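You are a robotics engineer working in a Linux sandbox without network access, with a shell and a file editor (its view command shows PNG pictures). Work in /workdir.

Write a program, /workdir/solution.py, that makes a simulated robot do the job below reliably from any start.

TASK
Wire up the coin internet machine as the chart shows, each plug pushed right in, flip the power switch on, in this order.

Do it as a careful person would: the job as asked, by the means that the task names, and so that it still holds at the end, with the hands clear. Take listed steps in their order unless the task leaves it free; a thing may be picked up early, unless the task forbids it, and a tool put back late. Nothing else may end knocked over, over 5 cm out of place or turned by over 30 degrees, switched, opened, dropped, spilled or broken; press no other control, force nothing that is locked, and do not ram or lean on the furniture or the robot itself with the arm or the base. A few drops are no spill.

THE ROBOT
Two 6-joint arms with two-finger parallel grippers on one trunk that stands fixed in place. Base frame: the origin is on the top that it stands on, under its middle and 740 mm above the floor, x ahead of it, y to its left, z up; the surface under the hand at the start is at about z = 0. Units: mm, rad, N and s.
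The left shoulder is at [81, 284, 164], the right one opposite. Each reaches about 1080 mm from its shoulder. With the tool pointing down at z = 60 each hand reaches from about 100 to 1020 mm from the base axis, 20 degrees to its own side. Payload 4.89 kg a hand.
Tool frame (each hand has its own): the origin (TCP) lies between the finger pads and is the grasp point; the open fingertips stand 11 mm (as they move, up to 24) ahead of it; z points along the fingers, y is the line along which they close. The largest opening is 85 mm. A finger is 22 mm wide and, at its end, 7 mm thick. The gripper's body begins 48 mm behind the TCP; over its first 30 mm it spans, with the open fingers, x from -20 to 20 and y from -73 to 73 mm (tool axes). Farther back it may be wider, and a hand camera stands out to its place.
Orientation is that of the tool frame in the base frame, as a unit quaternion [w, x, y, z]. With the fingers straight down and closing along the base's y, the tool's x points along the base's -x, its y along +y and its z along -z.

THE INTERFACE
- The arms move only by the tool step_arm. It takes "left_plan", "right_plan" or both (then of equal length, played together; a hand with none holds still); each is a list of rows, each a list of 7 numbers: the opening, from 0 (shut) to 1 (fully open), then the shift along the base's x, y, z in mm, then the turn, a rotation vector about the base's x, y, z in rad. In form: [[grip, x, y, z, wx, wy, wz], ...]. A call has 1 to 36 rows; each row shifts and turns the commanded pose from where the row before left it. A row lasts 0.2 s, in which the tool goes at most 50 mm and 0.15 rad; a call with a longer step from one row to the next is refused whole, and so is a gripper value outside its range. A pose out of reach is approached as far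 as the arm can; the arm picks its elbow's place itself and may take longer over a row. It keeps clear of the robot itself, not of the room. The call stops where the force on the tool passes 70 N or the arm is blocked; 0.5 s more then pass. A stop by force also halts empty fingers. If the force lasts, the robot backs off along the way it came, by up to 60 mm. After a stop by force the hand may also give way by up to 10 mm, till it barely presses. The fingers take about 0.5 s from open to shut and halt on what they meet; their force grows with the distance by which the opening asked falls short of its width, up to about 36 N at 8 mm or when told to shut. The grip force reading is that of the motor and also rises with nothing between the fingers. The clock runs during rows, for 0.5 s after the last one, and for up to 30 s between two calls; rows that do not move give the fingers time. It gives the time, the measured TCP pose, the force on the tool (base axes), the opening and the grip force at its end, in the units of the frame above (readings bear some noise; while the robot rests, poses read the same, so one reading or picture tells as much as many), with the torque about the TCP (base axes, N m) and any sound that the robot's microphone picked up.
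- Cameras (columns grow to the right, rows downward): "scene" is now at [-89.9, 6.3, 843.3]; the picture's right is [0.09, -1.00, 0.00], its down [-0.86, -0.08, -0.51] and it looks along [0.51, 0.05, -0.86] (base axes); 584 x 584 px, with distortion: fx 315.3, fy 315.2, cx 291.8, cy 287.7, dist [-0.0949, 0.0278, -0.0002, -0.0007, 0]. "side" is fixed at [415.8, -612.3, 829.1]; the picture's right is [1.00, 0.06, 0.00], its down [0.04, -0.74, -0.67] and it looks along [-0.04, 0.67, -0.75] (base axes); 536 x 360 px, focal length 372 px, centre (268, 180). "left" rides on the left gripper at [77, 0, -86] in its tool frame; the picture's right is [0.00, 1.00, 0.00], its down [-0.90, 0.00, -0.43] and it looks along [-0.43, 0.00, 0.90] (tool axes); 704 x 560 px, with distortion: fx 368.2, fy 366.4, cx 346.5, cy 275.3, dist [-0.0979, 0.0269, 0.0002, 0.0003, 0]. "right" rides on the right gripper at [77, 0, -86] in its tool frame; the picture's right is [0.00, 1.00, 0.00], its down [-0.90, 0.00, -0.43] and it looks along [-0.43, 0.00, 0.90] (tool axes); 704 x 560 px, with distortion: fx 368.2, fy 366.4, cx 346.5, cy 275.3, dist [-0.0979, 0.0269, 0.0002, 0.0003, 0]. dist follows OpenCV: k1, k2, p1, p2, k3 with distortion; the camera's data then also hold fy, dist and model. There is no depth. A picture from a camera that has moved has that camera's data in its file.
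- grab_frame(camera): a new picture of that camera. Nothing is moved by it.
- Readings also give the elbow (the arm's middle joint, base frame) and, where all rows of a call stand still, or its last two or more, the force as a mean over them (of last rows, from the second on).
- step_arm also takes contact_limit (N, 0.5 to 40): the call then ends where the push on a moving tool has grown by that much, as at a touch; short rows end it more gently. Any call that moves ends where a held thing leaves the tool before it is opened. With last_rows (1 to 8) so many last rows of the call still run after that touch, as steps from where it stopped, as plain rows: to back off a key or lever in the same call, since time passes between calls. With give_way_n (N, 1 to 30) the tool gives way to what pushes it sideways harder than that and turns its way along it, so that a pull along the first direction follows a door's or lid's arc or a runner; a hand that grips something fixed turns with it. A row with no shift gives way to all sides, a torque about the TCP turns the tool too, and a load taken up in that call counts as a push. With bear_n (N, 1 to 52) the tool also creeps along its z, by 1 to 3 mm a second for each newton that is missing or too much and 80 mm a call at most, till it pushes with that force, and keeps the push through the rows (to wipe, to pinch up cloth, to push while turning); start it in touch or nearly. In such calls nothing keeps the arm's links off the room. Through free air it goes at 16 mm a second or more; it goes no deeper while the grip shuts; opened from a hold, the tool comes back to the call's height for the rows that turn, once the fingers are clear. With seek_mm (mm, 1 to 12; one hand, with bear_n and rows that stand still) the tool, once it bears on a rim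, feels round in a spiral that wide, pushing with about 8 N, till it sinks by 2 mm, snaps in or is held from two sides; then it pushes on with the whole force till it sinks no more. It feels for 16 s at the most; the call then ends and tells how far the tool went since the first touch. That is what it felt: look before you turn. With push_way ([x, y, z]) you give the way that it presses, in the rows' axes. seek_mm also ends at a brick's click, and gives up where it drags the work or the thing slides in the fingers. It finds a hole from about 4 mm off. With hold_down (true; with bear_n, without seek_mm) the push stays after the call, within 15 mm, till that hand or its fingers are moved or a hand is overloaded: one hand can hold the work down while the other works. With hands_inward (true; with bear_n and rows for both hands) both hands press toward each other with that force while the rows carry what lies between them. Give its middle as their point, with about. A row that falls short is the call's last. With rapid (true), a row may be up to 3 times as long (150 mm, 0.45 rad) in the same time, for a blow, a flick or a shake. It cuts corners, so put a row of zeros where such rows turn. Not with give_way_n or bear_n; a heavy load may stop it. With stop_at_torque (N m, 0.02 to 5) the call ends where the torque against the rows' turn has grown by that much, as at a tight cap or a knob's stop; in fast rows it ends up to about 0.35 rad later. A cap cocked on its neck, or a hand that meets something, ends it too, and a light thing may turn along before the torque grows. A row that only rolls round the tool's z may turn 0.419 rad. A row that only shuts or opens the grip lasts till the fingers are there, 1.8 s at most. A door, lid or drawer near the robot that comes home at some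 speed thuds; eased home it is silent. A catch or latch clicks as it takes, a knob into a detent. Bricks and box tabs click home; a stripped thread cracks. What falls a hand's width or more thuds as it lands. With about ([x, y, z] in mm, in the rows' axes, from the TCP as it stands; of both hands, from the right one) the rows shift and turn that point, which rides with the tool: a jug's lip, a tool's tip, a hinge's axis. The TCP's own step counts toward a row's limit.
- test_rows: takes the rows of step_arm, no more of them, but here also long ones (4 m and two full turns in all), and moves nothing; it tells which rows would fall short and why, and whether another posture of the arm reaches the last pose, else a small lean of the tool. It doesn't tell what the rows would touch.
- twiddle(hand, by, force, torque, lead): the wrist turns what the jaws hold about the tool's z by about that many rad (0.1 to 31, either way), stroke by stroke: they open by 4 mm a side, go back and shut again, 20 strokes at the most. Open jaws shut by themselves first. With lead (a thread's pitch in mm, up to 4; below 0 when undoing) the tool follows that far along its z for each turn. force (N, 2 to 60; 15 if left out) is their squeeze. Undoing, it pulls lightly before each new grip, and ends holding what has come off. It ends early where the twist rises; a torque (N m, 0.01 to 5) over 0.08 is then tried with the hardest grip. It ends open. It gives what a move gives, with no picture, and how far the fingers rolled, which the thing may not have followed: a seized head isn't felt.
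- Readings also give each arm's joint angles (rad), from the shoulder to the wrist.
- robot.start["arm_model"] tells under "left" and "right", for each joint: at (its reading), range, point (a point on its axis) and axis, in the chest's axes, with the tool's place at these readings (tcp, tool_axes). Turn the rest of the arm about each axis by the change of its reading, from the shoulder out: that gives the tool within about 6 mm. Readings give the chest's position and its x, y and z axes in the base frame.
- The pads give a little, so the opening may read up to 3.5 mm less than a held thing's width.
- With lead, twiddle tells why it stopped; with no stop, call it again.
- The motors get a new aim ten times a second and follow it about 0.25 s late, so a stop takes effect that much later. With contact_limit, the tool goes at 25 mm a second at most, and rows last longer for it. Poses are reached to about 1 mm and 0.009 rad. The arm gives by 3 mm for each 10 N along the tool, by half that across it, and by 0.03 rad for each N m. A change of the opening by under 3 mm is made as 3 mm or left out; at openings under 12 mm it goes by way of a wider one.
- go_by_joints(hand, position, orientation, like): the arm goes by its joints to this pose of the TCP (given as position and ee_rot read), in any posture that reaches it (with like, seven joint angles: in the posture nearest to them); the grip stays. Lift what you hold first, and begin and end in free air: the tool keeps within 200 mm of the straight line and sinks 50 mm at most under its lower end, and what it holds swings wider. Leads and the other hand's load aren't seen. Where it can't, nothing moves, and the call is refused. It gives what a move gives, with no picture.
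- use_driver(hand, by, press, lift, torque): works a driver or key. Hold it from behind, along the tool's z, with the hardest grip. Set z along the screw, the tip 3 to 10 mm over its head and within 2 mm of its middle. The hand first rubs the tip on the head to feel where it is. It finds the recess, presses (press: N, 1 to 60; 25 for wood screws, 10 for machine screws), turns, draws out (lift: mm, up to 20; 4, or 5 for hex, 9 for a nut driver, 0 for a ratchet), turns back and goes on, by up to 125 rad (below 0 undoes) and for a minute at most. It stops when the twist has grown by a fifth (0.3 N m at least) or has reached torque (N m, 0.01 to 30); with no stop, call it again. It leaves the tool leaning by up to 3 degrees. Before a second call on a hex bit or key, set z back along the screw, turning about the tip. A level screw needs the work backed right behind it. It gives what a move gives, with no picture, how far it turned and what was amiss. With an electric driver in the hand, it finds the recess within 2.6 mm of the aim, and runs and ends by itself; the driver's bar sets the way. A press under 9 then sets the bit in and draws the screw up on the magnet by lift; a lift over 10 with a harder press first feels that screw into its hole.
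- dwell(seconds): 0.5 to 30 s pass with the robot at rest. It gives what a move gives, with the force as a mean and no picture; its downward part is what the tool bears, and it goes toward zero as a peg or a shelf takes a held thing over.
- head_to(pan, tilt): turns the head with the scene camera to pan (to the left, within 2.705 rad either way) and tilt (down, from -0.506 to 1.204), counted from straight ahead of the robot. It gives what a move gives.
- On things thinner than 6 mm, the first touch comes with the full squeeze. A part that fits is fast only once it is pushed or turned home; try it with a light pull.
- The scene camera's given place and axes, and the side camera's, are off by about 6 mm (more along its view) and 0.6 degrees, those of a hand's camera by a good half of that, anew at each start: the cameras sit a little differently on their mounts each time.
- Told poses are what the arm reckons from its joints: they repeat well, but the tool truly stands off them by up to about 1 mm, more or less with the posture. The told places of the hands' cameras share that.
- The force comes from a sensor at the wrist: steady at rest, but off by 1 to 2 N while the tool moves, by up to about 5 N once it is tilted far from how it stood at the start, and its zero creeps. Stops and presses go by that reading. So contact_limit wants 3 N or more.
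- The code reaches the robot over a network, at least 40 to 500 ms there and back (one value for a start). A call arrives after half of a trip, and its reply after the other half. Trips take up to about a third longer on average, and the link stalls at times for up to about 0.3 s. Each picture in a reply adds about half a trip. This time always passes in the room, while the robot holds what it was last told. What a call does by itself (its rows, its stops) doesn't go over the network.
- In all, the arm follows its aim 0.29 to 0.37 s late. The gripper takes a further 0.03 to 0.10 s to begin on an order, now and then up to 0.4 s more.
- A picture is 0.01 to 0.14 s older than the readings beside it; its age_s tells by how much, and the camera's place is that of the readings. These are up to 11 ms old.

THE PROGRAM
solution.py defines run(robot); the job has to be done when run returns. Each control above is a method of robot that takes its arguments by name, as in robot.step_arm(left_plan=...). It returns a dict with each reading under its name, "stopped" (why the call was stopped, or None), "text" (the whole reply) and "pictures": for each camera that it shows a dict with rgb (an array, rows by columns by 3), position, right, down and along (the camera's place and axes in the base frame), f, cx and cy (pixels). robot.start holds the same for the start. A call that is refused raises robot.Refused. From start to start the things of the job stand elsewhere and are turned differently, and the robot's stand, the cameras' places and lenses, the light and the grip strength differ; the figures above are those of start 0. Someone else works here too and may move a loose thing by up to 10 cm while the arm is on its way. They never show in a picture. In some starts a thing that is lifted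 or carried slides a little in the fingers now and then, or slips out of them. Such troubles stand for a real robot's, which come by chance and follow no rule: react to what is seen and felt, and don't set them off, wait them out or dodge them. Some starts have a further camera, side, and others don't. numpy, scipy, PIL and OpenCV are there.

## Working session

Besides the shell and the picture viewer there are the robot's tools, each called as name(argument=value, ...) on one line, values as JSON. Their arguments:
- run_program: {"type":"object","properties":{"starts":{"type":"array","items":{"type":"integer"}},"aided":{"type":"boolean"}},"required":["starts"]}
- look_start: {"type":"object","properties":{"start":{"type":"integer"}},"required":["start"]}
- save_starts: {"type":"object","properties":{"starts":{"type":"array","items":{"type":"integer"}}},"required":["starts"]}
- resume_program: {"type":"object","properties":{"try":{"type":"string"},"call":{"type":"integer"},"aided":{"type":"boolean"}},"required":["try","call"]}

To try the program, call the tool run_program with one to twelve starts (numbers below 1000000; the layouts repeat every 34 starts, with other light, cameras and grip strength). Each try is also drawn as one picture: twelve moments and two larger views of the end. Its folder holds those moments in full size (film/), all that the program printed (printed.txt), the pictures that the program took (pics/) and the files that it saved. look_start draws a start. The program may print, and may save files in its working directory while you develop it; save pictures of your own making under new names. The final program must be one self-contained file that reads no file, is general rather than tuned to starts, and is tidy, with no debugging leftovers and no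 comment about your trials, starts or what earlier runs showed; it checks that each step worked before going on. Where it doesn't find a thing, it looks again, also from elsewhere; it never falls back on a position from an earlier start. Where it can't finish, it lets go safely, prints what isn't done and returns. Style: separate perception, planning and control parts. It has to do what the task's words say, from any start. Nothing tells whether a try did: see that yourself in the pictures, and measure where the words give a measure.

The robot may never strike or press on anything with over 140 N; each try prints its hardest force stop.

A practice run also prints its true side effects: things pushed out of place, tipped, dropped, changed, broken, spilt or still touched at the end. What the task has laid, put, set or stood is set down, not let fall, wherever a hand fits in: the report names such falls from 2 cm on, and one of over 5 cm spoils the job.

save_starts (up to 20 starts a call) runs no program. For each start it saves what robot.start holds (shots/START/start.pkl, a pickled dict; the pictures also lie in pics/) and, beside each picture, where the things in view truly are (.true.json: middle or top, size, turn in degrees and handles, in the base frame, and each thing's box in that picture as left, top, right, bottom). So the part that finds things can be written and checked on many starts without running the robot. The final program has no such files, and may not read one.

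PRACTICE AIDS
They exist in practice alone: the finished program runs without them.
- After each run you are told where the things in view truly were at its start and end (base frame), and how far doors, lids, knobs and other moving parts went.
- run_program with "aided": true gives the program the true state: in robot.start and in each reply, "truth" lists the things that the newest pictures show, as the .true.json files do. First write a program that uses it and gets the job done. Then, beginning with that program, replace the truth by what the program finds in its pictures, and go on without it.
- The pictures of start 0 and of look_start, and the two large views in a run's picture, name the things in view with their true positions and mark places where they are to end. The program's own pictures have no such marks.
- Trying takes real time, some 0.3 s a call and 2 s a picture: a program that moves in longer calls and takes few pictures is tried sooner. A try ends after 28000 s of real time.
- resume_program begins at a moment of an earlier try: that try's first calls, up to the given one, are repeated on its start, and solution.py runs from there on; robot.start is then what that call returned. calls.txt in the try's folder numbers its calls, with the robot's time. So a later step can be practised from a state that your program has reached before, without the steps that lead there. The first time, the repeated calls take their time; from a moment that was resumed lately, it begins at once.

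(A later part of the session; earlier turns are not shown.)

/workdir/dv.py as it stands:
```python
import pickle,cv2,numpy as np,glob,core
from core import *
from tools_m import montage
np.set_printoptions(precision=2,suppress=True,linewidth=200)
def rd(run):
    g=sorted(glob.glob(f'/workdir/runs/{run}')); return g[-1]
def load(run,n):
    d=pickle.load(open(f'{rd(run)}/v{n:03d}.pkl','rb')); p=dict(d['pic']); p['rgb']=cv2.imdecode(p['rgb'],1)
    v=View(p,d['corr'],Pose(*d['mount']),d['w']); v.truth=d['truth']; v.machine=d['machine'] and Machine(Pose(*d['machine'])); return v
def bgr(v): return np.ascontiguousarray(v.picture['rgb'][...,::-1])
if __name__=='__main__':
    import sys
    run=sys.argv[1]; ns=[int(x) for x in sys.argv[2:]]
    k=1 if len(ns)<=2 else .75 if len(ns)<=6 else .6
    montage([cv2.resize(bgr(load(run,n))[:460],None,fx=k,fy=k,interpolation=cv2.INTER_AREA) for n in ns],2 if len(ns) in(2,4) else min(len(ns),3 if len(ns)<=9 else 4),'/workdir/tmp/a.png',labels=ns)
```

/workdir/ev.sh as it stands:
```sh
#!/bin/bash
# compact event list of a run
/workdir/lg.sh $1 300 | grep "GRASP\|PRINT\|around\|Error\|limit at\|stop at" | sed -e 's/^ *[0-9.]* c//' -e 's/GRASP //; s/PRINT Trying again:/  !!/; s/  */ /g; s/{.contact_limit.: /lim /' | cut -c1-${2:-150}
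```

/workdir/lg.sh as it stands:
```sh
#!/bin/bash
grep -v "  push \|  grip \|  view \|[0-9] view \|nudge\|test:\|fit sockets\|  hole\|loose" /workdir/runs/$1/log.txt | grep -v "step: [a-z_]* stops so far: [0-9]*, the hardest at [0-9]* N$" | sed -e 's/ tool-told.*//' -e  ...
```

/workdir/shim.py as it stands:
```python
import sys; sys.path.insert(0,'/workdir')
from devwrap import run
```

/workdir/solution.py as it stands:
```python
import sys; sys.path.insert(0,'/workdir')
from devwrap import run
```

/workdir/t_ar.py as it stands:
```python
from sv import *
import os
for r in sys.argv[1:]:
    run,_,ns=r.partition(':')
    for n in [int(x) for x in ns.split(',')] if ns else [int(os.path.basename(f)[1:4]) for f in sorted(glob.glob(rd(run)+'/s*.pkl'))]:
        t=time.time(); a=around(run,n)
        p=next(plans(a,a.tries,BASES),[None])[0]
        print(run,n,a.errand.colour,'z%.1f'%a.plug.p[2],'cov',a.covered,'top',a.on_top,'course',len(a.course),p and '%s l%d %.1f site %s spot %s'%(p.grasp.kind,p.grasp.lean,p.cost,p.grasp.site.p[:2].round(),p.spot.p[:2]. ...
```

```bash
cd /workdir; sed -n 1100,1627p core.py
```

```text
        w, *xyz = self.readings[self.side + "_ee_rot"]
        return Pose(self.readings[self.side + "_position"], Rotation.from_quat([*xyz, w]).as_matrix())

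    @property
    def force(self):
        return np.array(self.readings[self.side + "_contact_force"], float)

    @property
    def width(self):
        return float(self.readings[self.side + "_gripper_width"])

    @property
    def holds_plug(self):
        return self.opening == 0 and 12.5 < self.width < 17.8

    def look(self):
        picture = self.robot.grab_frame(camera=self.side)["pictures"][self.side]
        return View(picture, self.correction, self.mount, self.width)

    def play(self, steps, **options):
        """Runs shifts and turns with the present opening; tells whether they ran to their end."""
        for first in range(0, len(steps), 36):
            rows = [[self.opening / FULL_OPENING, *map(float, step)] for step in steps[first:first + 36]]
            self.readings.update(self.robot.step_arm(**{self.side + "_plan": rows}, **options))
            if self.readings["stopped"]:
                return False
        return True

    def steps_through(self, poses, stride, swing=0.14):
        steps = []
        for start, end in zip([self.pose, *poses], poses):
            whole = np.r_[end.p - start.p, Rotation.from_matrix(end.R @ start.R.T).as_rotvec()]
            count = int(max(np.linalg.norm(whole[:3]) / stride, np.linalg.norm(whole[3:]) / swing)) + 1
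            steps += [whole / count] * count
        return steps

    def reaches(self, poses):
        rows = [[self.opening / FULL_OPENING, *map(float, step)] for step in self.steps_through(poses, 4000, 2.0)]
        try:
            return "every row is in reach" in self.robot.test_rows(**{self.side + "_plan": rows})["text"]
        except self.robot.Refused:
            return False

    def follow(self, poses, stride=45.0, touch=None):
        """Goes through the poses; with touch, slowly and only until something resists by that force."""
        options = {} if touch is None else {"contact_limit": touch}
        ran = self.play([*self.steps_through(poses, stride), np.zeros(6)], **options)
        return ran and self.pose.distance(poses[-1]) < 4 and self.pose.angle(poses[-1]) < 3

    def go(self, poses, stride=45.0, touch=None):
        if not self.follow(poses, stride, touch):
            raise Setback(f"the {self.side} arm stopped short")

    def route_to(self, goal, blocks, onward=()):
        for route in routes(self.side, self.pose, goal):
            if path_is_clear([self.pose, *route], OPENING, blocks, 18) and self.reaches([*route, *onward]):
                return route
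        return None

    def travel(self, goals, blocks):
        """Goes through free air to the first of the goals that it can reach."""
        for goal in goals:
            route = self.route_to(goal, blocks) if clearance(goal, OPENING, blocks) > 8 else None
            if route:
                return self.go(route)
        raise Setback(f"the {self.side} arm finds no way")

    def settle_at(self, goal):
        self.go([goal], stride=10)
        if self.pose.distance(goal) > 0.6:
            self.go([goal], stride=10)

    def nudge(self, shift):
        """A small shift of the aim, then a rest so that the force reads steadily."""
        return self.play([np.r_[shift, 0, 0, 0], *[np.zeros(6)] * 2])

    def grip(self, opening):
        self.opening = opening
        self.play([np.zeros(6)] * 2)

    def shut(self, openings):
        """Shuts by way of these openings, unless the fingers meet something on the way; tells which."""
        for opening in openings:
            self.grip(opening)
            if self.width > opening + 1.6:
                return False
        self.grip(min(openings[-1], 13.0))
        self.grip(0.0)
        return True


class Insertion:
    """Pushes a held plug into a socket, feeling for the hole where the pin meets the face."""

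    OFFSETS = ((0, 0), (0, 1.3), (0, -1.3), (1.2, 0), (-1.2, 0), (0, 2.6), (0, -2.6))
    HOME_FORCE, MOST_FORCE = 27.0, 55.0

    def __init__(self, arm, hold, seat, colour):
        self.arm, self.hold, self.seat = arm, hold, seat
        self.pin = PIN_LENGTH[colour]
        self.rest = arm.force
        self.snapped = self.from_outside = False

    @property
    def depth(self):
        """How far the pin is past the face."""
        return self.pin + self.seat.local((self.arm.pose @ self.hold.inverse()).p)[0]

    @property
    def load(self):
        """The force on the plug in the socket's axes."""
        return (self.arm.force - self.rest) @ self.seat.R

    def advance(self, distance):
        """A step inward that also yields to the hole's walls."""
        sideways = np.clip(0.1 * self.load[1:], -0.6, 0.6) if self.depth > 1.5 else np.zeros(2)
        self.arm.nudge(self.seat.R @ np.r_[distance, sideways])
        self.snapped |= "snap" in self.arm.readings["text"]

    def unload(self):
        for _ in range(3):
            if self.load[0] < -3:
                self.advance(0.85 * ARM_GIVE * self.load[0])

    def push(self):
        """Pushes until the plug is home or stands fast outside; tells which."""
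        trail, home = [], False
        while len(trail) < 30 and self.arm.holds_plug and self.depth < self.pin + 4:
            depth, force = self.depth, -self.load[0]
            stalled = any(force > earlier + 12 and depth < reached + 0.8 for reached, earlier in trail)
            blunt = self.from_outside and not any(earlier > 2.5 and reached < depth - 1 for reached, earlier in trail)
            home = stalled and force > self.HOME_FORCE and (self.snapped or depth > self.pin - 1.5)
            if home or (stalled and not self.snapped and (depth < 4.5 or blunt)) or force > self.MOST_FORCE:
                break
            trail.append((depth, force))
            self.advance(2.0)
        self.unload()
        return home or self.snapped

    def run(self):
        self.from_outside = True
        for across, up in self.OFFSETS:
            self.arm.settle_at(self.seat.ahead(-self.pin - 3, across, up) @ self.hold)
            self.rest = self.arm.force
            self.advance(4.0)
            if self.push():
                return True
            if not self.arm.holds_plug:
                break
            slipped = self.depth > 4.5
            self.arm.nudge(-(self.depth + 3) * self.seat.R[:, 0])
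            if slipped:
                break
        return False


class Job:
    def __init__(self, robot):
        self.robot = robot
        readings = dict(robot.start)
        self.arms = {side: Arm(robot, side, readings) for side in SIDES}
        self.bases = [arm.base[:2] for arm in self.arms.values()]
        self.machine = None
        self.loose = {colour: [] for colour in CHART}
        self.seated = {}
        self.switched_on = False

    @property
    def blocks(self):
        return list(self.machine.blocks.values()) if self.machine else []

    def use(self, side):
        """Gives one arm the table, with the other out of its way."""
        for arm in self.arms.values():
            if arm.side != side and arm.pose.distance(parking(arm.side)) > 20:
                arm.travel([parking(arm.side)], self.blocks)
        return self.arms[side]

    # ---- looking ---------------------------------------------------------------------

    def survey_machine(self):
        """Finds the timer from high up, then looks at it once more from right in front."""
        for side, x, y in (("left", 400, 200), ("right", 400, -200), ("left", 460, 60), ("left", 360, 360)):
            arm = self.arms[side]
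            other = self.arms["left" if side == "right" else "right"]
            other.follow([parking(other.side)])
            if arm.follow([Pose((x, y, 370), pointing_down(-12))]):
                self.machine = find_machine(arm.look())
            if self.machine:
                arm = self.use("left")
                timer = self.machine.pose.place((-40, SOCKETS["timer POWER"][0], 350))
                arm.travel([Pose(timer, pointing_down(-12))], self.blocks)
                self.machine = find_machine(arm.look()) or self.machine
                return
        raise Setback("the machine is not in sight")

    def calibrate_arm(self, side):
        arm, views = self.use(side), []
        for attempt in range(3):
            try:
                for lookout in socket_lookouts(side, self.machine, attempt):
                    arm.travel([lookout, lookout.shifted(20, -40 * SIDES[side], 20)], self.blocks)
                    views.append(arm.look())
                arm.correction, arm.machine = calibrate(views, self.machine)
                self.machine = arm.machine
                return
            except Setback:
                continue
        raise Setback("the sockets are not in sight")

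    def look_down(self, side, spot, height):
        """Looks at the table around a spot and brings the list of loose plugs up to date."""
        arm = self.use(side)
        arm.travel(lookouts(side, spot, height), self.blocks)
        table = TableMap(arm.look(), arm.machine)
        for colour, known in self.loose.items():
            seats = [arm.machine.seat(name) for name in CHART[colour] if name in self.seated]
            if len(seats) == 2:
                known.clear()
                continue
            taken = [table.view.on_level(table.view.project(seat.p), BODY[2])[0] for seat in seats]
            found = [plug for plug in table.plugs(colour) if all(np.linalg.norm(plug.p - p) > 15 for p in taken)
                     and cdist([plug.p[:2]], self.bases).min() > 130]
            unseen = [plug for plug in known if not table.view.shows(plug.p, self.blocks, margin=14, border=25)
                      and all(plug.distance(other) > 30 for other in found)]
            known[:] = (found + unseen)[:2 - len(seats)]
        return table

    def search(self, colour):
        """Looks over the table from one place after another until a lead's loose plugs are known."""
        for spot in itertools.product((330, 430, 230), (260, -260, 0)):
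            if len(self.loose[colour]) < len(self.open_sockets(colour)):
                self.look_down(side_for(spot), spot, 320)

    def look_aslant(self, arm):
        """Views of the same place from the left and from the right, which tell how high things are."""
        above, views = arm.pose, []
        for s in (1, -1):
            places = [above.shifted(x, s * y) for x, y in ((-70, 140), (0, 140), (-110, 50), (50, 90))]
            with contextlib.suppress(Setback):
                arm.travel(places, self.blocks)
                views.append(arm.look())
        if not views:
            raise Setback("there is no second view of the plug")
        return views

    def pick_errand(self, colour, tries):
        """The next thing to do for a lead, as the surroundings of its plug and the hand that has looked."""
        self.search(colour)
        errand = next_errand(colour, self.loose, self.seated, self.machine, tries)
        for _ in range(3):
            spot = errand.plug.p + ((0, 0, 0), (-25, 20, 0), (15, -25, 0))[tries["looks"] % 3]
            side = side_for(spot + self.machine.seat(errand.socket).p)
            if tries["reach"] % 2:
                side = next(other for other in SIDES if other != side)
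            ahead = np.clip(-80 - self.machine.pose.local(spot)[0], 0, 110)
            table = self.look_down(side, spot + (ahead, 0, 0), 265)
            errand = next_errand(colour, self.loose, self.seated, self.machine, tries)
            if np.linalg.norm(errand.plug.p - spot) < 60:
                break
        arm = self.arms[side]
        return Surroundings(errand, table, self.look_aslant(arm), sum(self.loose.values(), []), self.seated), arm

    # ---- one plug --------------------------------------------------------------------

    def open_sockets(self, colour):
        return [name for name in CHART[colour] if name not in self.seated]

    def choose_plan(self, arm, around, tries):
        """The best plan that the arm can see through, with the route to its start."""
        errand, misses = around.errand, Counter()
        for plan, (hover, *onward) in plans(around, tries, self.bases):
            posture = (plan.grasp.site, plan.grasp.lean, plan.grasp.flipped)
            if (errand.aside and plan.cost > 22) or sum(misses.values()) > 60:
                break
            if misses[posture] < 2:
                route = arm.route_to(hover, self.blocks, onward)
                if route:
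                    return plan, route
                misses[posture] += 1
        tries.update([errand.socket, "looks"] + ["reach"] * (not errand.aside))
        raise Setback(f"no grasp reaches the {errand.colour} plug")

    def close_on(self, arm, grasp, openings):
        """Lowers the fingers around a plug or its cord, by feel, and shuts them."""
        _, near, tool = grasp.way_down()
        arm.go([near], stride=25, touch=6)
        if not arm.follow([tool], stride=4, touch=5):
            if arm.pose.distance(tool) > 4.5:
                raise Setback("the fingers meet something beside the plug")
            arm.follow([arm.pose.ahead(z=-1)])
        if not arm.shut(openings):
            raise Setback("something else is between the fingers")

    def take_plug(self, arm, grasp, around):
        """Takes a plug from the table; gives the pose of what is held."""
        colour = around.errand.colour
        plug, match = fit_plug([arm.look()], colour, around.plug, arm.machine, ON_TABLE)
        if match < 0.5 or plug.distance(around.plug) > 6 or plug.angle(around.plug) > 15:
            raise Setback(f"the {colour} plug is not where it was")
        self.close_on(arm, replace(grasp, site=levelled(plug)), (19.5, 16.0))
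        if not arm.holds_plug:
            raise Setback(f"the fingers do not close on the {colour} plug")
        held = levelled(plug) if grasp.kind == SHIFT else plug
        return held.shifted(*-arm.pose.local(held.p)[1] * arm.pose.R[:, 1])

    def take_cord(self, arm, grasp, around):
        """Takes a plug's cord from the table; gives the pose of what is held."""
        view, colour = arm.look(), around.errand.colour
        stretch = [pose.p for pose in around.course if levelled(pose).distance(grasp.site) < 15]
        near = np.array(stretch)[:, None] + grid(*[(-3, 0, 3)] * 2, [0]).reshape(-1, 3)
        if view.sample(view.colour(colour), near).max(1).mean() < 0.35:
            raise Setback(f"the {colour} cord is not where it was")
        self.close_on(arm, grasp, (13.0,))
        return grasp.site

    def carry(self, arm, plan, hold, way):
        kind = plan.grasp.kind
        arm.way_back = [*(pose @ hold for pose in way[2::-1]), arm.pose] if kind != DRAG else None
        arrived = arm.follow([pose @ hold for pose in way], stride=20, touch=9)
        if kind != DRAG and not arm.holds_plug:
            raise Setback("the plug has left the fingers")
        set_down = kind != DIRECT and arm.pose.distance(way[-1] @ hold) < 8
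        if not arrived and not set_down:
            if kind == DRAG:
                arm.follow([way[0] @ hold], stride=20, touch=9)
            raise Setback("the lead is held back")
        arm.way_back = [plan.spot.raised_to(CARRY_HEIGHT) @ hold, plan.spot.shifted(z=1) @ hold]

    def release(self, arm):
        """Opens the fingers and draws them off upward; where a cord holds them back, they yield to it."""
        arm.grip(23.0)
        away, rest = arm.pose.ahead(z=-22), arm.force
        way = [away, away.ahead(z=-15).raised_to(HOVER_HEIGHT)]
        for _ in range(5):
            if arm.follow(way, stride=20, touch=10):
                break
            pull = (arm.force - rest)[:2]
            arm.follow([arm.pose.shifted(*18 * pull / max(np.linalg.norm(pull), 3.0))], stride=10, touch=10)
            way = [arm.pose.raised_to(HOVER_HEIGHT + 70)]
        arm.opening, arm.way_back = OPENING, None

    def plug_in(self, arm, hold, colour, socket):
        seat = arm.machine.seat(socket)
        view = arm.look()
        expected = view.tool @ hold.inverse()
        held, match = fit_plug([view], colour, expected, arm.machine, IN_HAND, True)
        if match > 0.4 and abs(expected.local(held.p)[0]) > 3.5:
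            raise Setback(f"the {colour} plug has slid in the fingers")
        hole = find_hole(view, arm.machine.socket(socket), SOCKETS[socket][1], 5, upper_part=True)
        if match > 0.4 and hole is not None:
            seat = seat.ahead(y=seat.local(hole)[1] - expected.local(held.p)[1])
        home = Insertion(arm, hold, seat, colour).run()
        if home or not arm.holds_plug:
            self.release(arm)
            home = home or self.push_again(socket, colour, 5.0)
        if not home:
            raise Setback(f"the {colour} plug does not go into {socket}")
        self.seated[socket] = colour

    def let_go(self, arm):
        """Lays down what the hand may hold, and lifts the hand."""
        if arm.opening == 0 and arm.width > 3 and arm.way_back:
            *way, down = arm.way_back
            if arm.pose.p[2] > down.p[2] + 12:
                arm.follow([arm.pose.shifted(*-8 * self.machine.pose.R[:, 0]).raised_to(way[0].p[2]), *way], 20, 9)
            arm.follow([arm.pose.shifted(z=down.p[2] + 0.5 - arm.pose.p[2])], stride=3, touch=4)
        if arm.pose.p[2] < HOVER_HEIGHT - 5 or arm.opening == 0:
            self.release(arm)

    def attempt(self, colour, tries):
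        """One errand for a lead: a plug goes into its socket, or else to a better place."""
        around, arm = self.pick_errand(colour, tries)
        plan, route = self.choose_plan(arm, around, tries)
        errand, grasp = around.errand, plan.grasp
        tries[errand.socket] += errand.aside
        try:
            arm.opening = grasp.opening
            arm.go(route)
            held = (self.take_cord if grasp.kind == DRAG else self.take_plug)(arm, grasp, around)
            hold = held.inverse() @ arm.pose
            self.carry(arm, plan, hold, plan.way_on(held, around.seat, errand.colour))
            self.loose[errand.colour].remove(errand.plug)
            self.loose[errand.colour].append(plan.spot @ grasp.site.inverse() @ around.place)
            if grasp.kind == DIRECT:
                self.plug_in(arm, hold, colour, errand.socket)
                self.loose[colour].pop()
            else:
                self.release(arm)
        except Setback:
            tries.update([grasp.kind, "looks"])
            self.let_go(arm)
            raise
        for key in (DIRECT, SHIFT, DRAG, "reach"):
            del tries[key]
        tries["moves"] = 0 if grasp.kind == DIRECT or errand.aside else tries["moves"] + 1

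    def wire(self, colour):
        if not self.open_sockets(colour):
            return
        middle = coming_loop(colour, self.machine).mean(0)
        self.look_down(side_for(middle), middle, 320)
        tries = Counter()
        for _ in range(24):
            try:
                self.attempt(colour, tries)
            except Setback as setback:
                print(f"Trying again: {setback}.")
            if not self.open_sockets(colour):
                return
        raise Setback(f"the {colour} lead could not be plugged in")

    # ---- the check of all plugs ------------------------------------------------------

    def measure_gaps(self):
        """Looks down on the sockets, two at a time; gives how far each plug stands out beyond the others."""
        names = sorted(self.seated, key=lambda name: SOCKETS[name][0])
        gaps = {}
        for side, half in (("right", names[:4]), ("left", names[4:])):
            arm = self.use(side)
            for pair in (half[:2], half[2:]):
                middle = np.mean([arm.machine.seat(name).p for name in pair], axis=0)
                for shift in (-45, -75):
                    if all(gaps.get(name) is not None for name in pair):
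                        break
                    arm.travel(lookouts(side, middle + (shift, 0, 0), 205), self.blocks)
                    view = arm.look()
                    for name in pair:
                        if gaps.get(name) is None:
                            gaps[name] = seat_gap(view, self.seated[name], arm.machine.seat(name), arm.machine)
            usual = np.clip(np.median([gaps[name] for name in half if gaps[name] is not None] or [0]), -3, 1.5)
            gaps.update({name: gaps[name] - usual for name in half if gaps[name] is not None})
        return gaps

    def push_again(self, socket, colour, gap):
        """Takes hold of a plug that stands out of its socket and pushes it home; tells whether it is."""
        arm = self.use(side_for(self.machine.seat(socket).p))
        seat = arm.machine.seat(socket)
        for lean in (15, 10, 5):
            grasp = Grasp(DIRECT, seat.ahead(-gap), lean, -4, LOW_GAP, OPENING)
            hold = grasp.site.inverse() @ grasp.tool
            hover, *down = grasp.way_down()
            route = arm.route_to(hover, self.blocks, [*down, seat.ahead(8) @ hold])
            if route and clearance(seat @ hold, OPENING, self.blocks) > 1.5:
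                arm.go(route)
                taken = arm.follow(down, stride=5, touch=5) and arm.shut((19.5, 16.0)) and arm.holds_plug
                home = taken and Insertion(arm, hold, seat, colour).push()
                self.release(arm)
                return home
        return False

    def all_seated(self):
        """Checks every plug; one that stands out is pushed again, one that has come out counts as loose."""
        doubtful = {socket: gap for socket, gap in self.measure_gaps().items() if gap is None or gap > 1.8}
        for socket, gap in doubtful.items():
            if not self.push_again(socket, self.seated[socket], gap or 0.0):
                del self.seated[socket]
        return len(self.seated) == 2 * len(CHART)

    # ---- the switch ------------------------------------------------------------------

    def read_switch(self, arm):
        spot = arm.machine.pose.place(SWITCH_PIVOT)
        for back, tilt in ((40, 5), (10, -10), (70, 15)):
            arm.travel([Pose(spot + (-back, 0, 120), pointing_down(tilt))], self.blocks)
            state = switch_is_on(arm.look(), arm.machine)
            if state is not None:
                return state
        raise Setback("the switch is not in sight")

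    def flip_switch(self):
        arm = self.use("left")
        for extra in (0.0, 2.0, 4.0):
            if self.read_switch(arm):
                self.switched_on = True
                return
            machine = arm.machine
            axes = machine.pose.R @ pointing_down(10)
            way = -machine.pose.R[:, 1]
            start = Pose(machine.knob(False) - 24 * way - (0, 0, 9), axes).ahead(z=-FINGERTIP)
            travel = np.linalg.norm(machine.knob(True) - machine.knob(False)) + 24 - KNOB_RADIUS - 14.5 + extra
            arm.opening = 0.0
            arm.go([start.shifted(z=35)])
            arm.go([start], stride=5, touch=8)
            rest, clicked = arm.force, False
            for _ in range(20):
                gone, force = (arm.pose.p - start.p) @ way, (rest - arm.force) @ way
                if gone > travel - 1 or force > (12 if clicked and gone > travel - 5 else 50):
                    break
                arm.nudge(3.5 * way)
                clicked |= "click" in arm.readings["text"]
            arm.follow([start, start.shifted(z=45)], stride=15)
            arm.opening = OPENING
        self.switched_on = self.read_switch(arm)

    # ---- the whole job ---------------------------------------------------------------

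    def run(self):
        self.survey_machine()
        for side in ("right", "left"):
            self.calibrate_arm(side)
        for _ in range(4):
            for colour in CHART:
                self.wire(colour)
            if self.all_seated():
                return self.flip_switch()
        raise Setback("not every plug stays right in")

    def finish(self):
        """Takes both hands clear and says what is left undone."""
        for arm in self.arms.values():
            try:
                self.let_go(arm)
                arm.travel([parking(arm.side), station(arm.side)], self.blocks)
            except (Setback, self.robot.Refused):
                print(f"The {arm.side} arm stays where it is.")
        undone = [f"{colour} plug into {name}" for colour in CHART for name in self.open_sockets(colour)]
        undone += [] if self.switched_on else ["power switch on"]
        print("Not done: " + ", ".join(undone) if undone else "The machine is wired up and switched on.")


def run(robot):
    job = Job(robot)
    try:
        job.run()
    except (Setback, robot.Refused) as reason:
        print(f"Stopping: {reason}.")
    job.finish()
```

```bash
cd /workdir; cat sv.py | head -40; ./ev.sh 017_start26 | head -20; python t_ar.py 017_start26:36 015_start15:28; ls runs/017_start33/s*.pkl runs/017_start15/s*.pkl | head -30; nproc
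```

```text
"""offline: rebuild Surroundings and draw it.  python sv.py RUN:n,n ..."""
from dv import *
import sys,time
from collections import Counter
BASES=[np.array([60,420.]),np.array([60,-420.])]
def around(run,n):
    d=pickle.load(open(f'{rd(run)}/s{n:03d}.pkl','rb')); P=lambda p:p and Pose(*p)
    v=load(run,n); t=TableMap(v,v.machine); e=Errand(d['colour'],P(d['plug']),d['socket'],P(d['mate']),d['aside'])
    a=Surroundings(e,t,[load(run,k) for k in range(n+1,d['n']+1)],[P(p) for p in d['loose']],d['seated']); a.tries=Counter(d['tries']); a.table=t
    return a
def draw(a,k=.8,show=True):
    c=np.array([300,a.plug.p[1],3.]); X=np.arange(150,-170,-k); Y=np.arange(230,-230,-k)
    px=a.view.project(grid(X,Y,[0])[:,:,0]+c).astype(np.float32); im=cv2.remap(bgr(a.view),px[...,0],px[...,1],cv2.INTER_CUBIC)
    f=lambda p:(int((230-(p[1]-c[1]))/k),int((150-(p[0]-c[0]))/k))
    if show:
        lut=cv2.applyColorMap(np.arange(256,dtype=np.uint8)[None],cv2.COLORMAP_JET)[0]
        for p in np.vstack([a.others,a.own])[::2]:
            cv2.circle(im,f(p),1,(0,0,0) if p[2]<=FLAT_CORD else tuple(map(int,lut[int(np.clip(p[2]*6,0,255))])),-1)
    for p in a.course[1::2]: cv2.circle(im,f(p.p),3,(255,255,255),1)
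    cv2.polylines(im,[np.array([f(p) for p in a.plug.place([(-14,-8,0),(14,-8,0),(26,0,0),(14,8,0),(-14,8,0)])])],True,(255,0,255),1)
    for i,(p,poses) in enumerate(itertools.islice(plans(a,a.tries,BASES),1)):
        g=p.grasp
        for s in(1,-1): cv2.polylines(im,[np.array([f(q) for q in g.tool.place([(x,s*y,24) for x,y in((-11,g.opening/2),(11,g.opening/2),(11,g.opening/2+7),(-11,g.opening/2+7))])])],True,(0,0,0),1)
        cv2.arrowedLine(im,f(p.spot.place((-14,0,0))),f(p.spot.place((14,0,0))),(255,0,255),2)
        cv2.putText(im,'%s l%d g%g c%.1f h%.0f%s'%({DIRECT:'DIRECT',SHIFT:'SHIFT',DRAG:'DRAG'}[g.kind],g.lean,g.gap,p.cost,p.height,' aside'*a.errand.aside),(90,18),0,.55,(255,0,255),2)
    return im
if __name__=='__main__':
    ims=[];lab=[]; show='-n' not in sys.argv
    for r,ns in (x.split(':') for x in sys.argv[1:] if x!='-n'):
        for n in ns.split(','): ims.append(draw(around(r,int(n)),show=show)); lab.append(r.split('start')[1]+':'+n)
    montage(ims,2 if len(ims) in(2,4) else min(3,len(ims)),'/workdir/tmp/a.png',labels=lab)
40 around v10 red timer POWER z 7.0 pitch 0 course 31 TRUE d[ 0. -0.9 0. ] h-0 tilt90 z[0.0, 14.0]
41 v10 red [300. 160.] 1 -> timer POWER ASIDE left SHIFT l0 s0 g1.8 o28 cost 6.4 h14 spot [249. 155.] 0
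61 around v14 grey timer COIN z 7.0 pitch 0 course 31 TRUE d[ 0.8 -0.2 0. ] h0 tilt90 z[0.0, 14.0]
72 v14 grey [300. 353.] -30 -> timer COIN left DRAG l-15 s0 g-1.5 o22 cost 30.2 h14 site [-36. -0.] spot [243. 340.] 18
76 stop at left [274.6 367.8 26.1] h-30 F [-0.2 0.9 1.2] lim 5}
92 around v18 grey timer COIN z 7.0 pitch 0 course 31 TRUE d[ 0.6 -0.2 0. ] h-1 tilt90 z[0.0, 14.0]
93 v18 grey [283. 343.] -11 -> timer COIN left SHIFT l-15 s-17 g1.8 o28 cost 10.3 h14 spot [305. 186.] 0
113 around v22 grey timer COIN z 7.0 pitch 0 course 31 TRUE d[ 0.7 -0.5 0. ] h-0 tilt90 z[0.0, 14.0]
114 v22 grey [306. 186.] -21 -> timer COIN left DIRECT l15 s-2 g1.8 o28 cost 0.0 h42 
152 around v28 grey coin PULSE z 7.0 pitch 0 course 31 TRUE d[ 1.4 -0.4 0. ] h-1 tilt90 z[0.0, 14.0]
159 v28 grey [326. 408.] 41 -> coin PULSE left SHIFT l0 s-8 g1.8 o28 cost 8.4 h14 spot [297. 302.] 0
179 around v32 grey coin PULSE z 7.0 pitch 0 course 31 TRUE d[1.2 0.2 0. ] h0 tilt90 z[0.0, 14.0]
180 v32 grey [297. 303.] 2 -> coin PULSE left SHIFT l0 s0 g1.8 o28 cost 8.4 h14 spot [321. 294.] 0
200 around v36 grey coin PULSE z 7.0 pitch 0 course 31 TRUE d[ 1. -0. 0.] h-0 tilt90 z[0.0, 14.0]
201 v36 grey [320. 295.] -1 -> coin PULSE left DIRECT l5 s-7 g5.2 o28 cost 2.8 h42 
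243 around v43 yellow timer NET z 7.0 pitch 0 course 30 TRUE d[ 1.3 -0.5 0. ] h0 tilt90 z[0.0, 14.0]
244 v43 yellow [328. 108.] -6 -> timer NET ASIDE left SHIFT l0 s0 g1.8 o28 cost 5.5 h14 spot [313. 76.] -20
264 around v47 red timer POWER z 7.0 pitch 0 course 31 TRUE d[ 0.4 -1. 0. ] h0 tilt90 z[0.0, 14.0]
265 v47 red [249. 156.] 1 -> timer POWER left DIRECT l15 s-2 g1.8 o28 cost 0.0 h42 
303 around v53 red supply 5 V z 7.0 pitch 0 course 31 TRUE d[0.1 0. 0. ] h0 tilt90 z[0.0, 14.0]
017_start26 36 grey z7.0 cov False top False course 31 plug to socket l5 2.8 site [320. 295.] spot [321. 318.] 1.1s
015_start15 28 grey z7.0 cov False top False course 30 plug to socket l5 2.5 site [321. 294.] spot [321. 318.] 1.0s
runs/017_start15/s010.pkl
runs/017_start15/s014.pkl
runs/017_start15/s020.pkl
runs/017_start15/s024.pkl
runs/017_start15/s028.pkl
runs/017_start15/s035.pkl
runs/017_start15/s039.pkl
runs/017_start15/s043.pkl
runs/017_start15/s049.pkl
runs/017_start15/s056.pkl
runs/017_start15/s062.pkl
runs/017_start15/s069.pkl
runs/017_start15/s075.pkl
runs/017_start15/s079.pkl
runs/017_start15/s083.pkl
runs/017_start33/s010.pkl
runs/017_start33/s016.pkl
runs/017_start33/s020.pkl
runs/017_start33/s027.pkl
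runs/017_start33/s031.pkl
runs/017_start33/s037.pkl
runs/017_start33/s044.pkl
runs/017_start33/s050.pkl
runs/017_start33/s057.pkl
runs/017_start33/s063.pkl
runs/017_start33/s067.pkl
runs/017_start33/s071.pkl
runs/017_start33/s075.pkl
runs/017_start33/s079.pkl
2
```

```bash
cd /workdir; cp core.py core_v6.py; cp shim.py solution.py; cat devwrap.py
```

```text
"""development only: runs core with logging"""
import core, pickle, time, traceback, numpy as np, cv2, builtins
from core import *
np.set_printoptions(precision=1,suppress=True,linewidth=250)
S=dict(t=0,n=0,call=0,truth=None,ins=[],f=None,events=[])
def log(*a): print('%6.1f c%-3d'%(S['t'],S['call']),*a,file=S['f'],flush=True)
def tplugs(col):
    return [(np.array(x['centre'])+turn('z',x['yaw']+90)[:,0]*(10-PIN_LENGTH[col])/2,x['yaw']+90,x['tilt'],x['foot_top_z']) for x in (S['truth'] or []) if x['name']==col+' plug']
def terr(col,p):
    t=tplugs(col)
    if not t: return ''
    b=min(t,key=lambda x:np.linalg.norm(x[0]-p.p)); return 'TRUE d%s h%.0f tilt%s z%s'%(p.local(b[0]),(b[1]-p.heading+180)%360-180,b[2],b[3])
class Proxy:
    def __init__(s,r): s.r=r; s.start=r.start; s.Refused=r.Refused
    def __getattr__(s,name):
        f=getattr(s.r,name)
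        def call(**kw):
            S['call']+=1
            try: o=f(**kw)
            except s.Refused as e: log('REFUSED',name,e); raise
            S['t']=o.get('time_s',S['t'])
            if o.get('truth') is not None: S['truth']=o['truth']
            if name=='test_rows' and 'every row' not in o['text']: log('   test:',list(kw)[0][:5],o['text'][:170].replace('\n',' '))
            if name=='step_arm':
                ex=[l for l in o['text'].split('\n') if l and not l.startswith(("time_s","stops so far","left_",'right_','chest','head','left j','right j'))]
                if ex: log('   step:',list(kw)[0][:5],' | '.join(ex)[:220])
            return o
        return call
def wrap(owner,name,after=None,before=None):
    if not hasattr(owner,name): return
    f=getattr(owner,name)
    def g(*a,**k):
        if before: before(*a,**k)
        r=f(*a,**k)
        if after: after(r,*a,**k)
        return r
    setattr(owner,name,g)
def saved(v,arm):
    S['n']+=1; v.number=S['n']; p=dict(v.picture); p['rgb']=cv2.imencode('.png',np.asarray(p['rgb']))[1]
    pickle.dump(dict(pic=p,corr=arm.correction,mount=(arm.mount.p,arm.mount.R),w=arm.width,machine=arm.machine and (arm.machine.pose.p,arm.machine.pose.R),truth=S['truth']),open('v%03d.pkl'%S['n'],'wb'))
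    log('view',S['n'],arm.side,arm.pose.p,'w',arm.width,'tool-told',v.tool.p-arm.pose.p)
def install():
    wrap(Arm,'look',saved)
    wrap(core,'fit_sockets',lambda r,*a: log('  fit sockets',r[1].pose.p,r[2]))
    wrap(core,'find_machine',lambda r,*a: log('rough machine',r and r.pose.p))
    wrap(core,'calibrate',lambda r,*a: log('calib',r[0][:3],np.degrees(r[0][3:])*10,r[1].pose.p,'%.2f'%r[1].pose.heading))
    wrap(Job,'look_down',lambda r,j,*a: log('  loose',' ; '.join('%s %s %.0f'%(c[:4],p.p[:2].round(),p.heading) for c,l in j.loose.items() for p in l)))
    def pre(j,arm,a,tries):
        e=a.errand; P=lambda p: p and (p.p,p.R)
        pickle.dump(dict(n=S['n'],main=a.view.number,colour=e.colour,plug=P(e.plug),socket=e.socket,mate=P(e.mate),aside=e.aside,loose=[P(p) for p in a.neighbours],seated=dict(j.seated),tries=dict(tries)),open('s%03d.pkl'%a.view.number,'wb'))
        log('  around v%d'%a.view.number,e.colour,e.socket,'z %.1f pitch %.0f'%(a.plug.p[2],np.degrees(np.arcsin(a.plug.R[2,0]))),'COVERED' if a.covered else '','course',len(a.course),terr(e.colour,a.plug))
    def cg(r,j,arm,a,*_):
        p=r[0]; g=p.grasp; e=a.errand
        log('GRASP v%d'%a.view.number,e.colour,e.plug.p[:2].round(),'%.0f'%e.plug.heading,'->',e.socket,'ASIDE' if e.aside else '',arm.side,g.kind,'l%g s%.0f g%g o%g'%(g.lean,g.slide,g.gap,g.opening),'flip' if g.flipped else '','cost %.1f h%.0f'%(p.cost,p.height),'site %s'%a.place.local(g.site.p)[:2].round() if g.kind==DRAG else '','spot %s %.0f'%(p.spot.p[:2].round(),p.spot.heading) if g.kind!=DIRECT else '')
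        if g.kind!=DIRECT: S['events'].append(('aside-' if e.aside else '')+('drag-' if g.kind==DRAG else 'shift-')+e.colour[:4])
    wrap(Job,'choose_plan',cg,pre)
    def played(r,arm,*a,**k):
        if not r: log('   stop at',arm.side,arm.pose.p,'h%.0f'%arm.pose.heading,'F',arm.force,k)
    wrap(Arm,'play',played)
    wrap(Arm,'grip',lambda r,arm,o: log('    grip',o,'w',arm.width,'F',arm.force))
    def fit(r,view,col,plug,m,free,held=False):
        if held: log('  held fit',col,'d',plug.local(r[0].p),'q%.2f'%r[1],terr(col,r[0]))
    wrap(core,'fit_plug',fit)
    [wrap(Job,n,lambda h,j,arm,g,e: log('  took w',arm.width,'in tool',arm.pose.local(h.p),'F',arm.force,'z',arm.pose.p[2])) for n in('take_plug','take_cord')]
    def hole(r,v,sock,kind,reach,upper_part=False):
        if upper_part: log('  hole',r if r is None else sock.local(r))
    wrap(core,'find_hole',hole)
    def adv(r,i,d):
        p=i.seat.local((i.arm.pose@i.hold.inverse()).p); log('    push %4.1f'%d,'short %.1f depth %.1f'%(i.pin-i.depth,i.depth),'yz',p[1:],'F',i.load,'SNAP' if 'snap' in i.arm.readings['text'] else '')
        if 'snap' in i.arm.readings['text']: S['ins'].append('%s/%.0fN/%s'%(S['tries'],S['peak'],'%.1f,%.1f'%tuple(p[1:])))
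        S['peak']=max(S.get('peak',0),-i.load[0])
    wrap(Insertion,'advance',adv)
    wrap(Insertion,'run',None,lambda i:S.update(tries=0))
    def pushed(r,i):
        log('  pushed',r,'snap',i.snapped)
        if not(r and i.snapped): S['events'].append('blocked' if not r else 'nosnap')
    wrap(Insertion,'push',pushed,lambda *a:S.update(tries=S.get('tries',0)+1,peak=0))
    wrap(core,'seat_gap',lambda r,v,c,seat,m: log('gap',c,seat.p[1].round(),r and round(r,1)))
    wrap(Job,'push_again',None,lambda j,s,c,g: S['events'].append('repush '+s))
    def nudge(r,a,d):
        if a.width<3: log('    nudge',a.pose.p,a.force)
    wrap(Arm,'nudge',nudge)
    wrap(core,'switch_is_on',lambda r,*a: log('switch',r))
    def pr(*a):
        log('PRINT',*a); S['events'].append(' '.join(map(str,a)).replace('Trying again: ',''))
    core.print=pr
def run(robot):
    S['f']=open('log.txt','w'); S['truth']=robot.start.get('truth'); install(); t=time.time()
    try: core.run(Proxy(robot))
    except Exception: log(traceback.format_exc()); S['events'].append(traceback.format_exc()[-400:])
    log('SUMMARY',S['events'],S['ins'])
    print('t=%.0f real=%.0f'%(S['t'],time.time()-t),' | '.join(S['events'])[-600:])
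```

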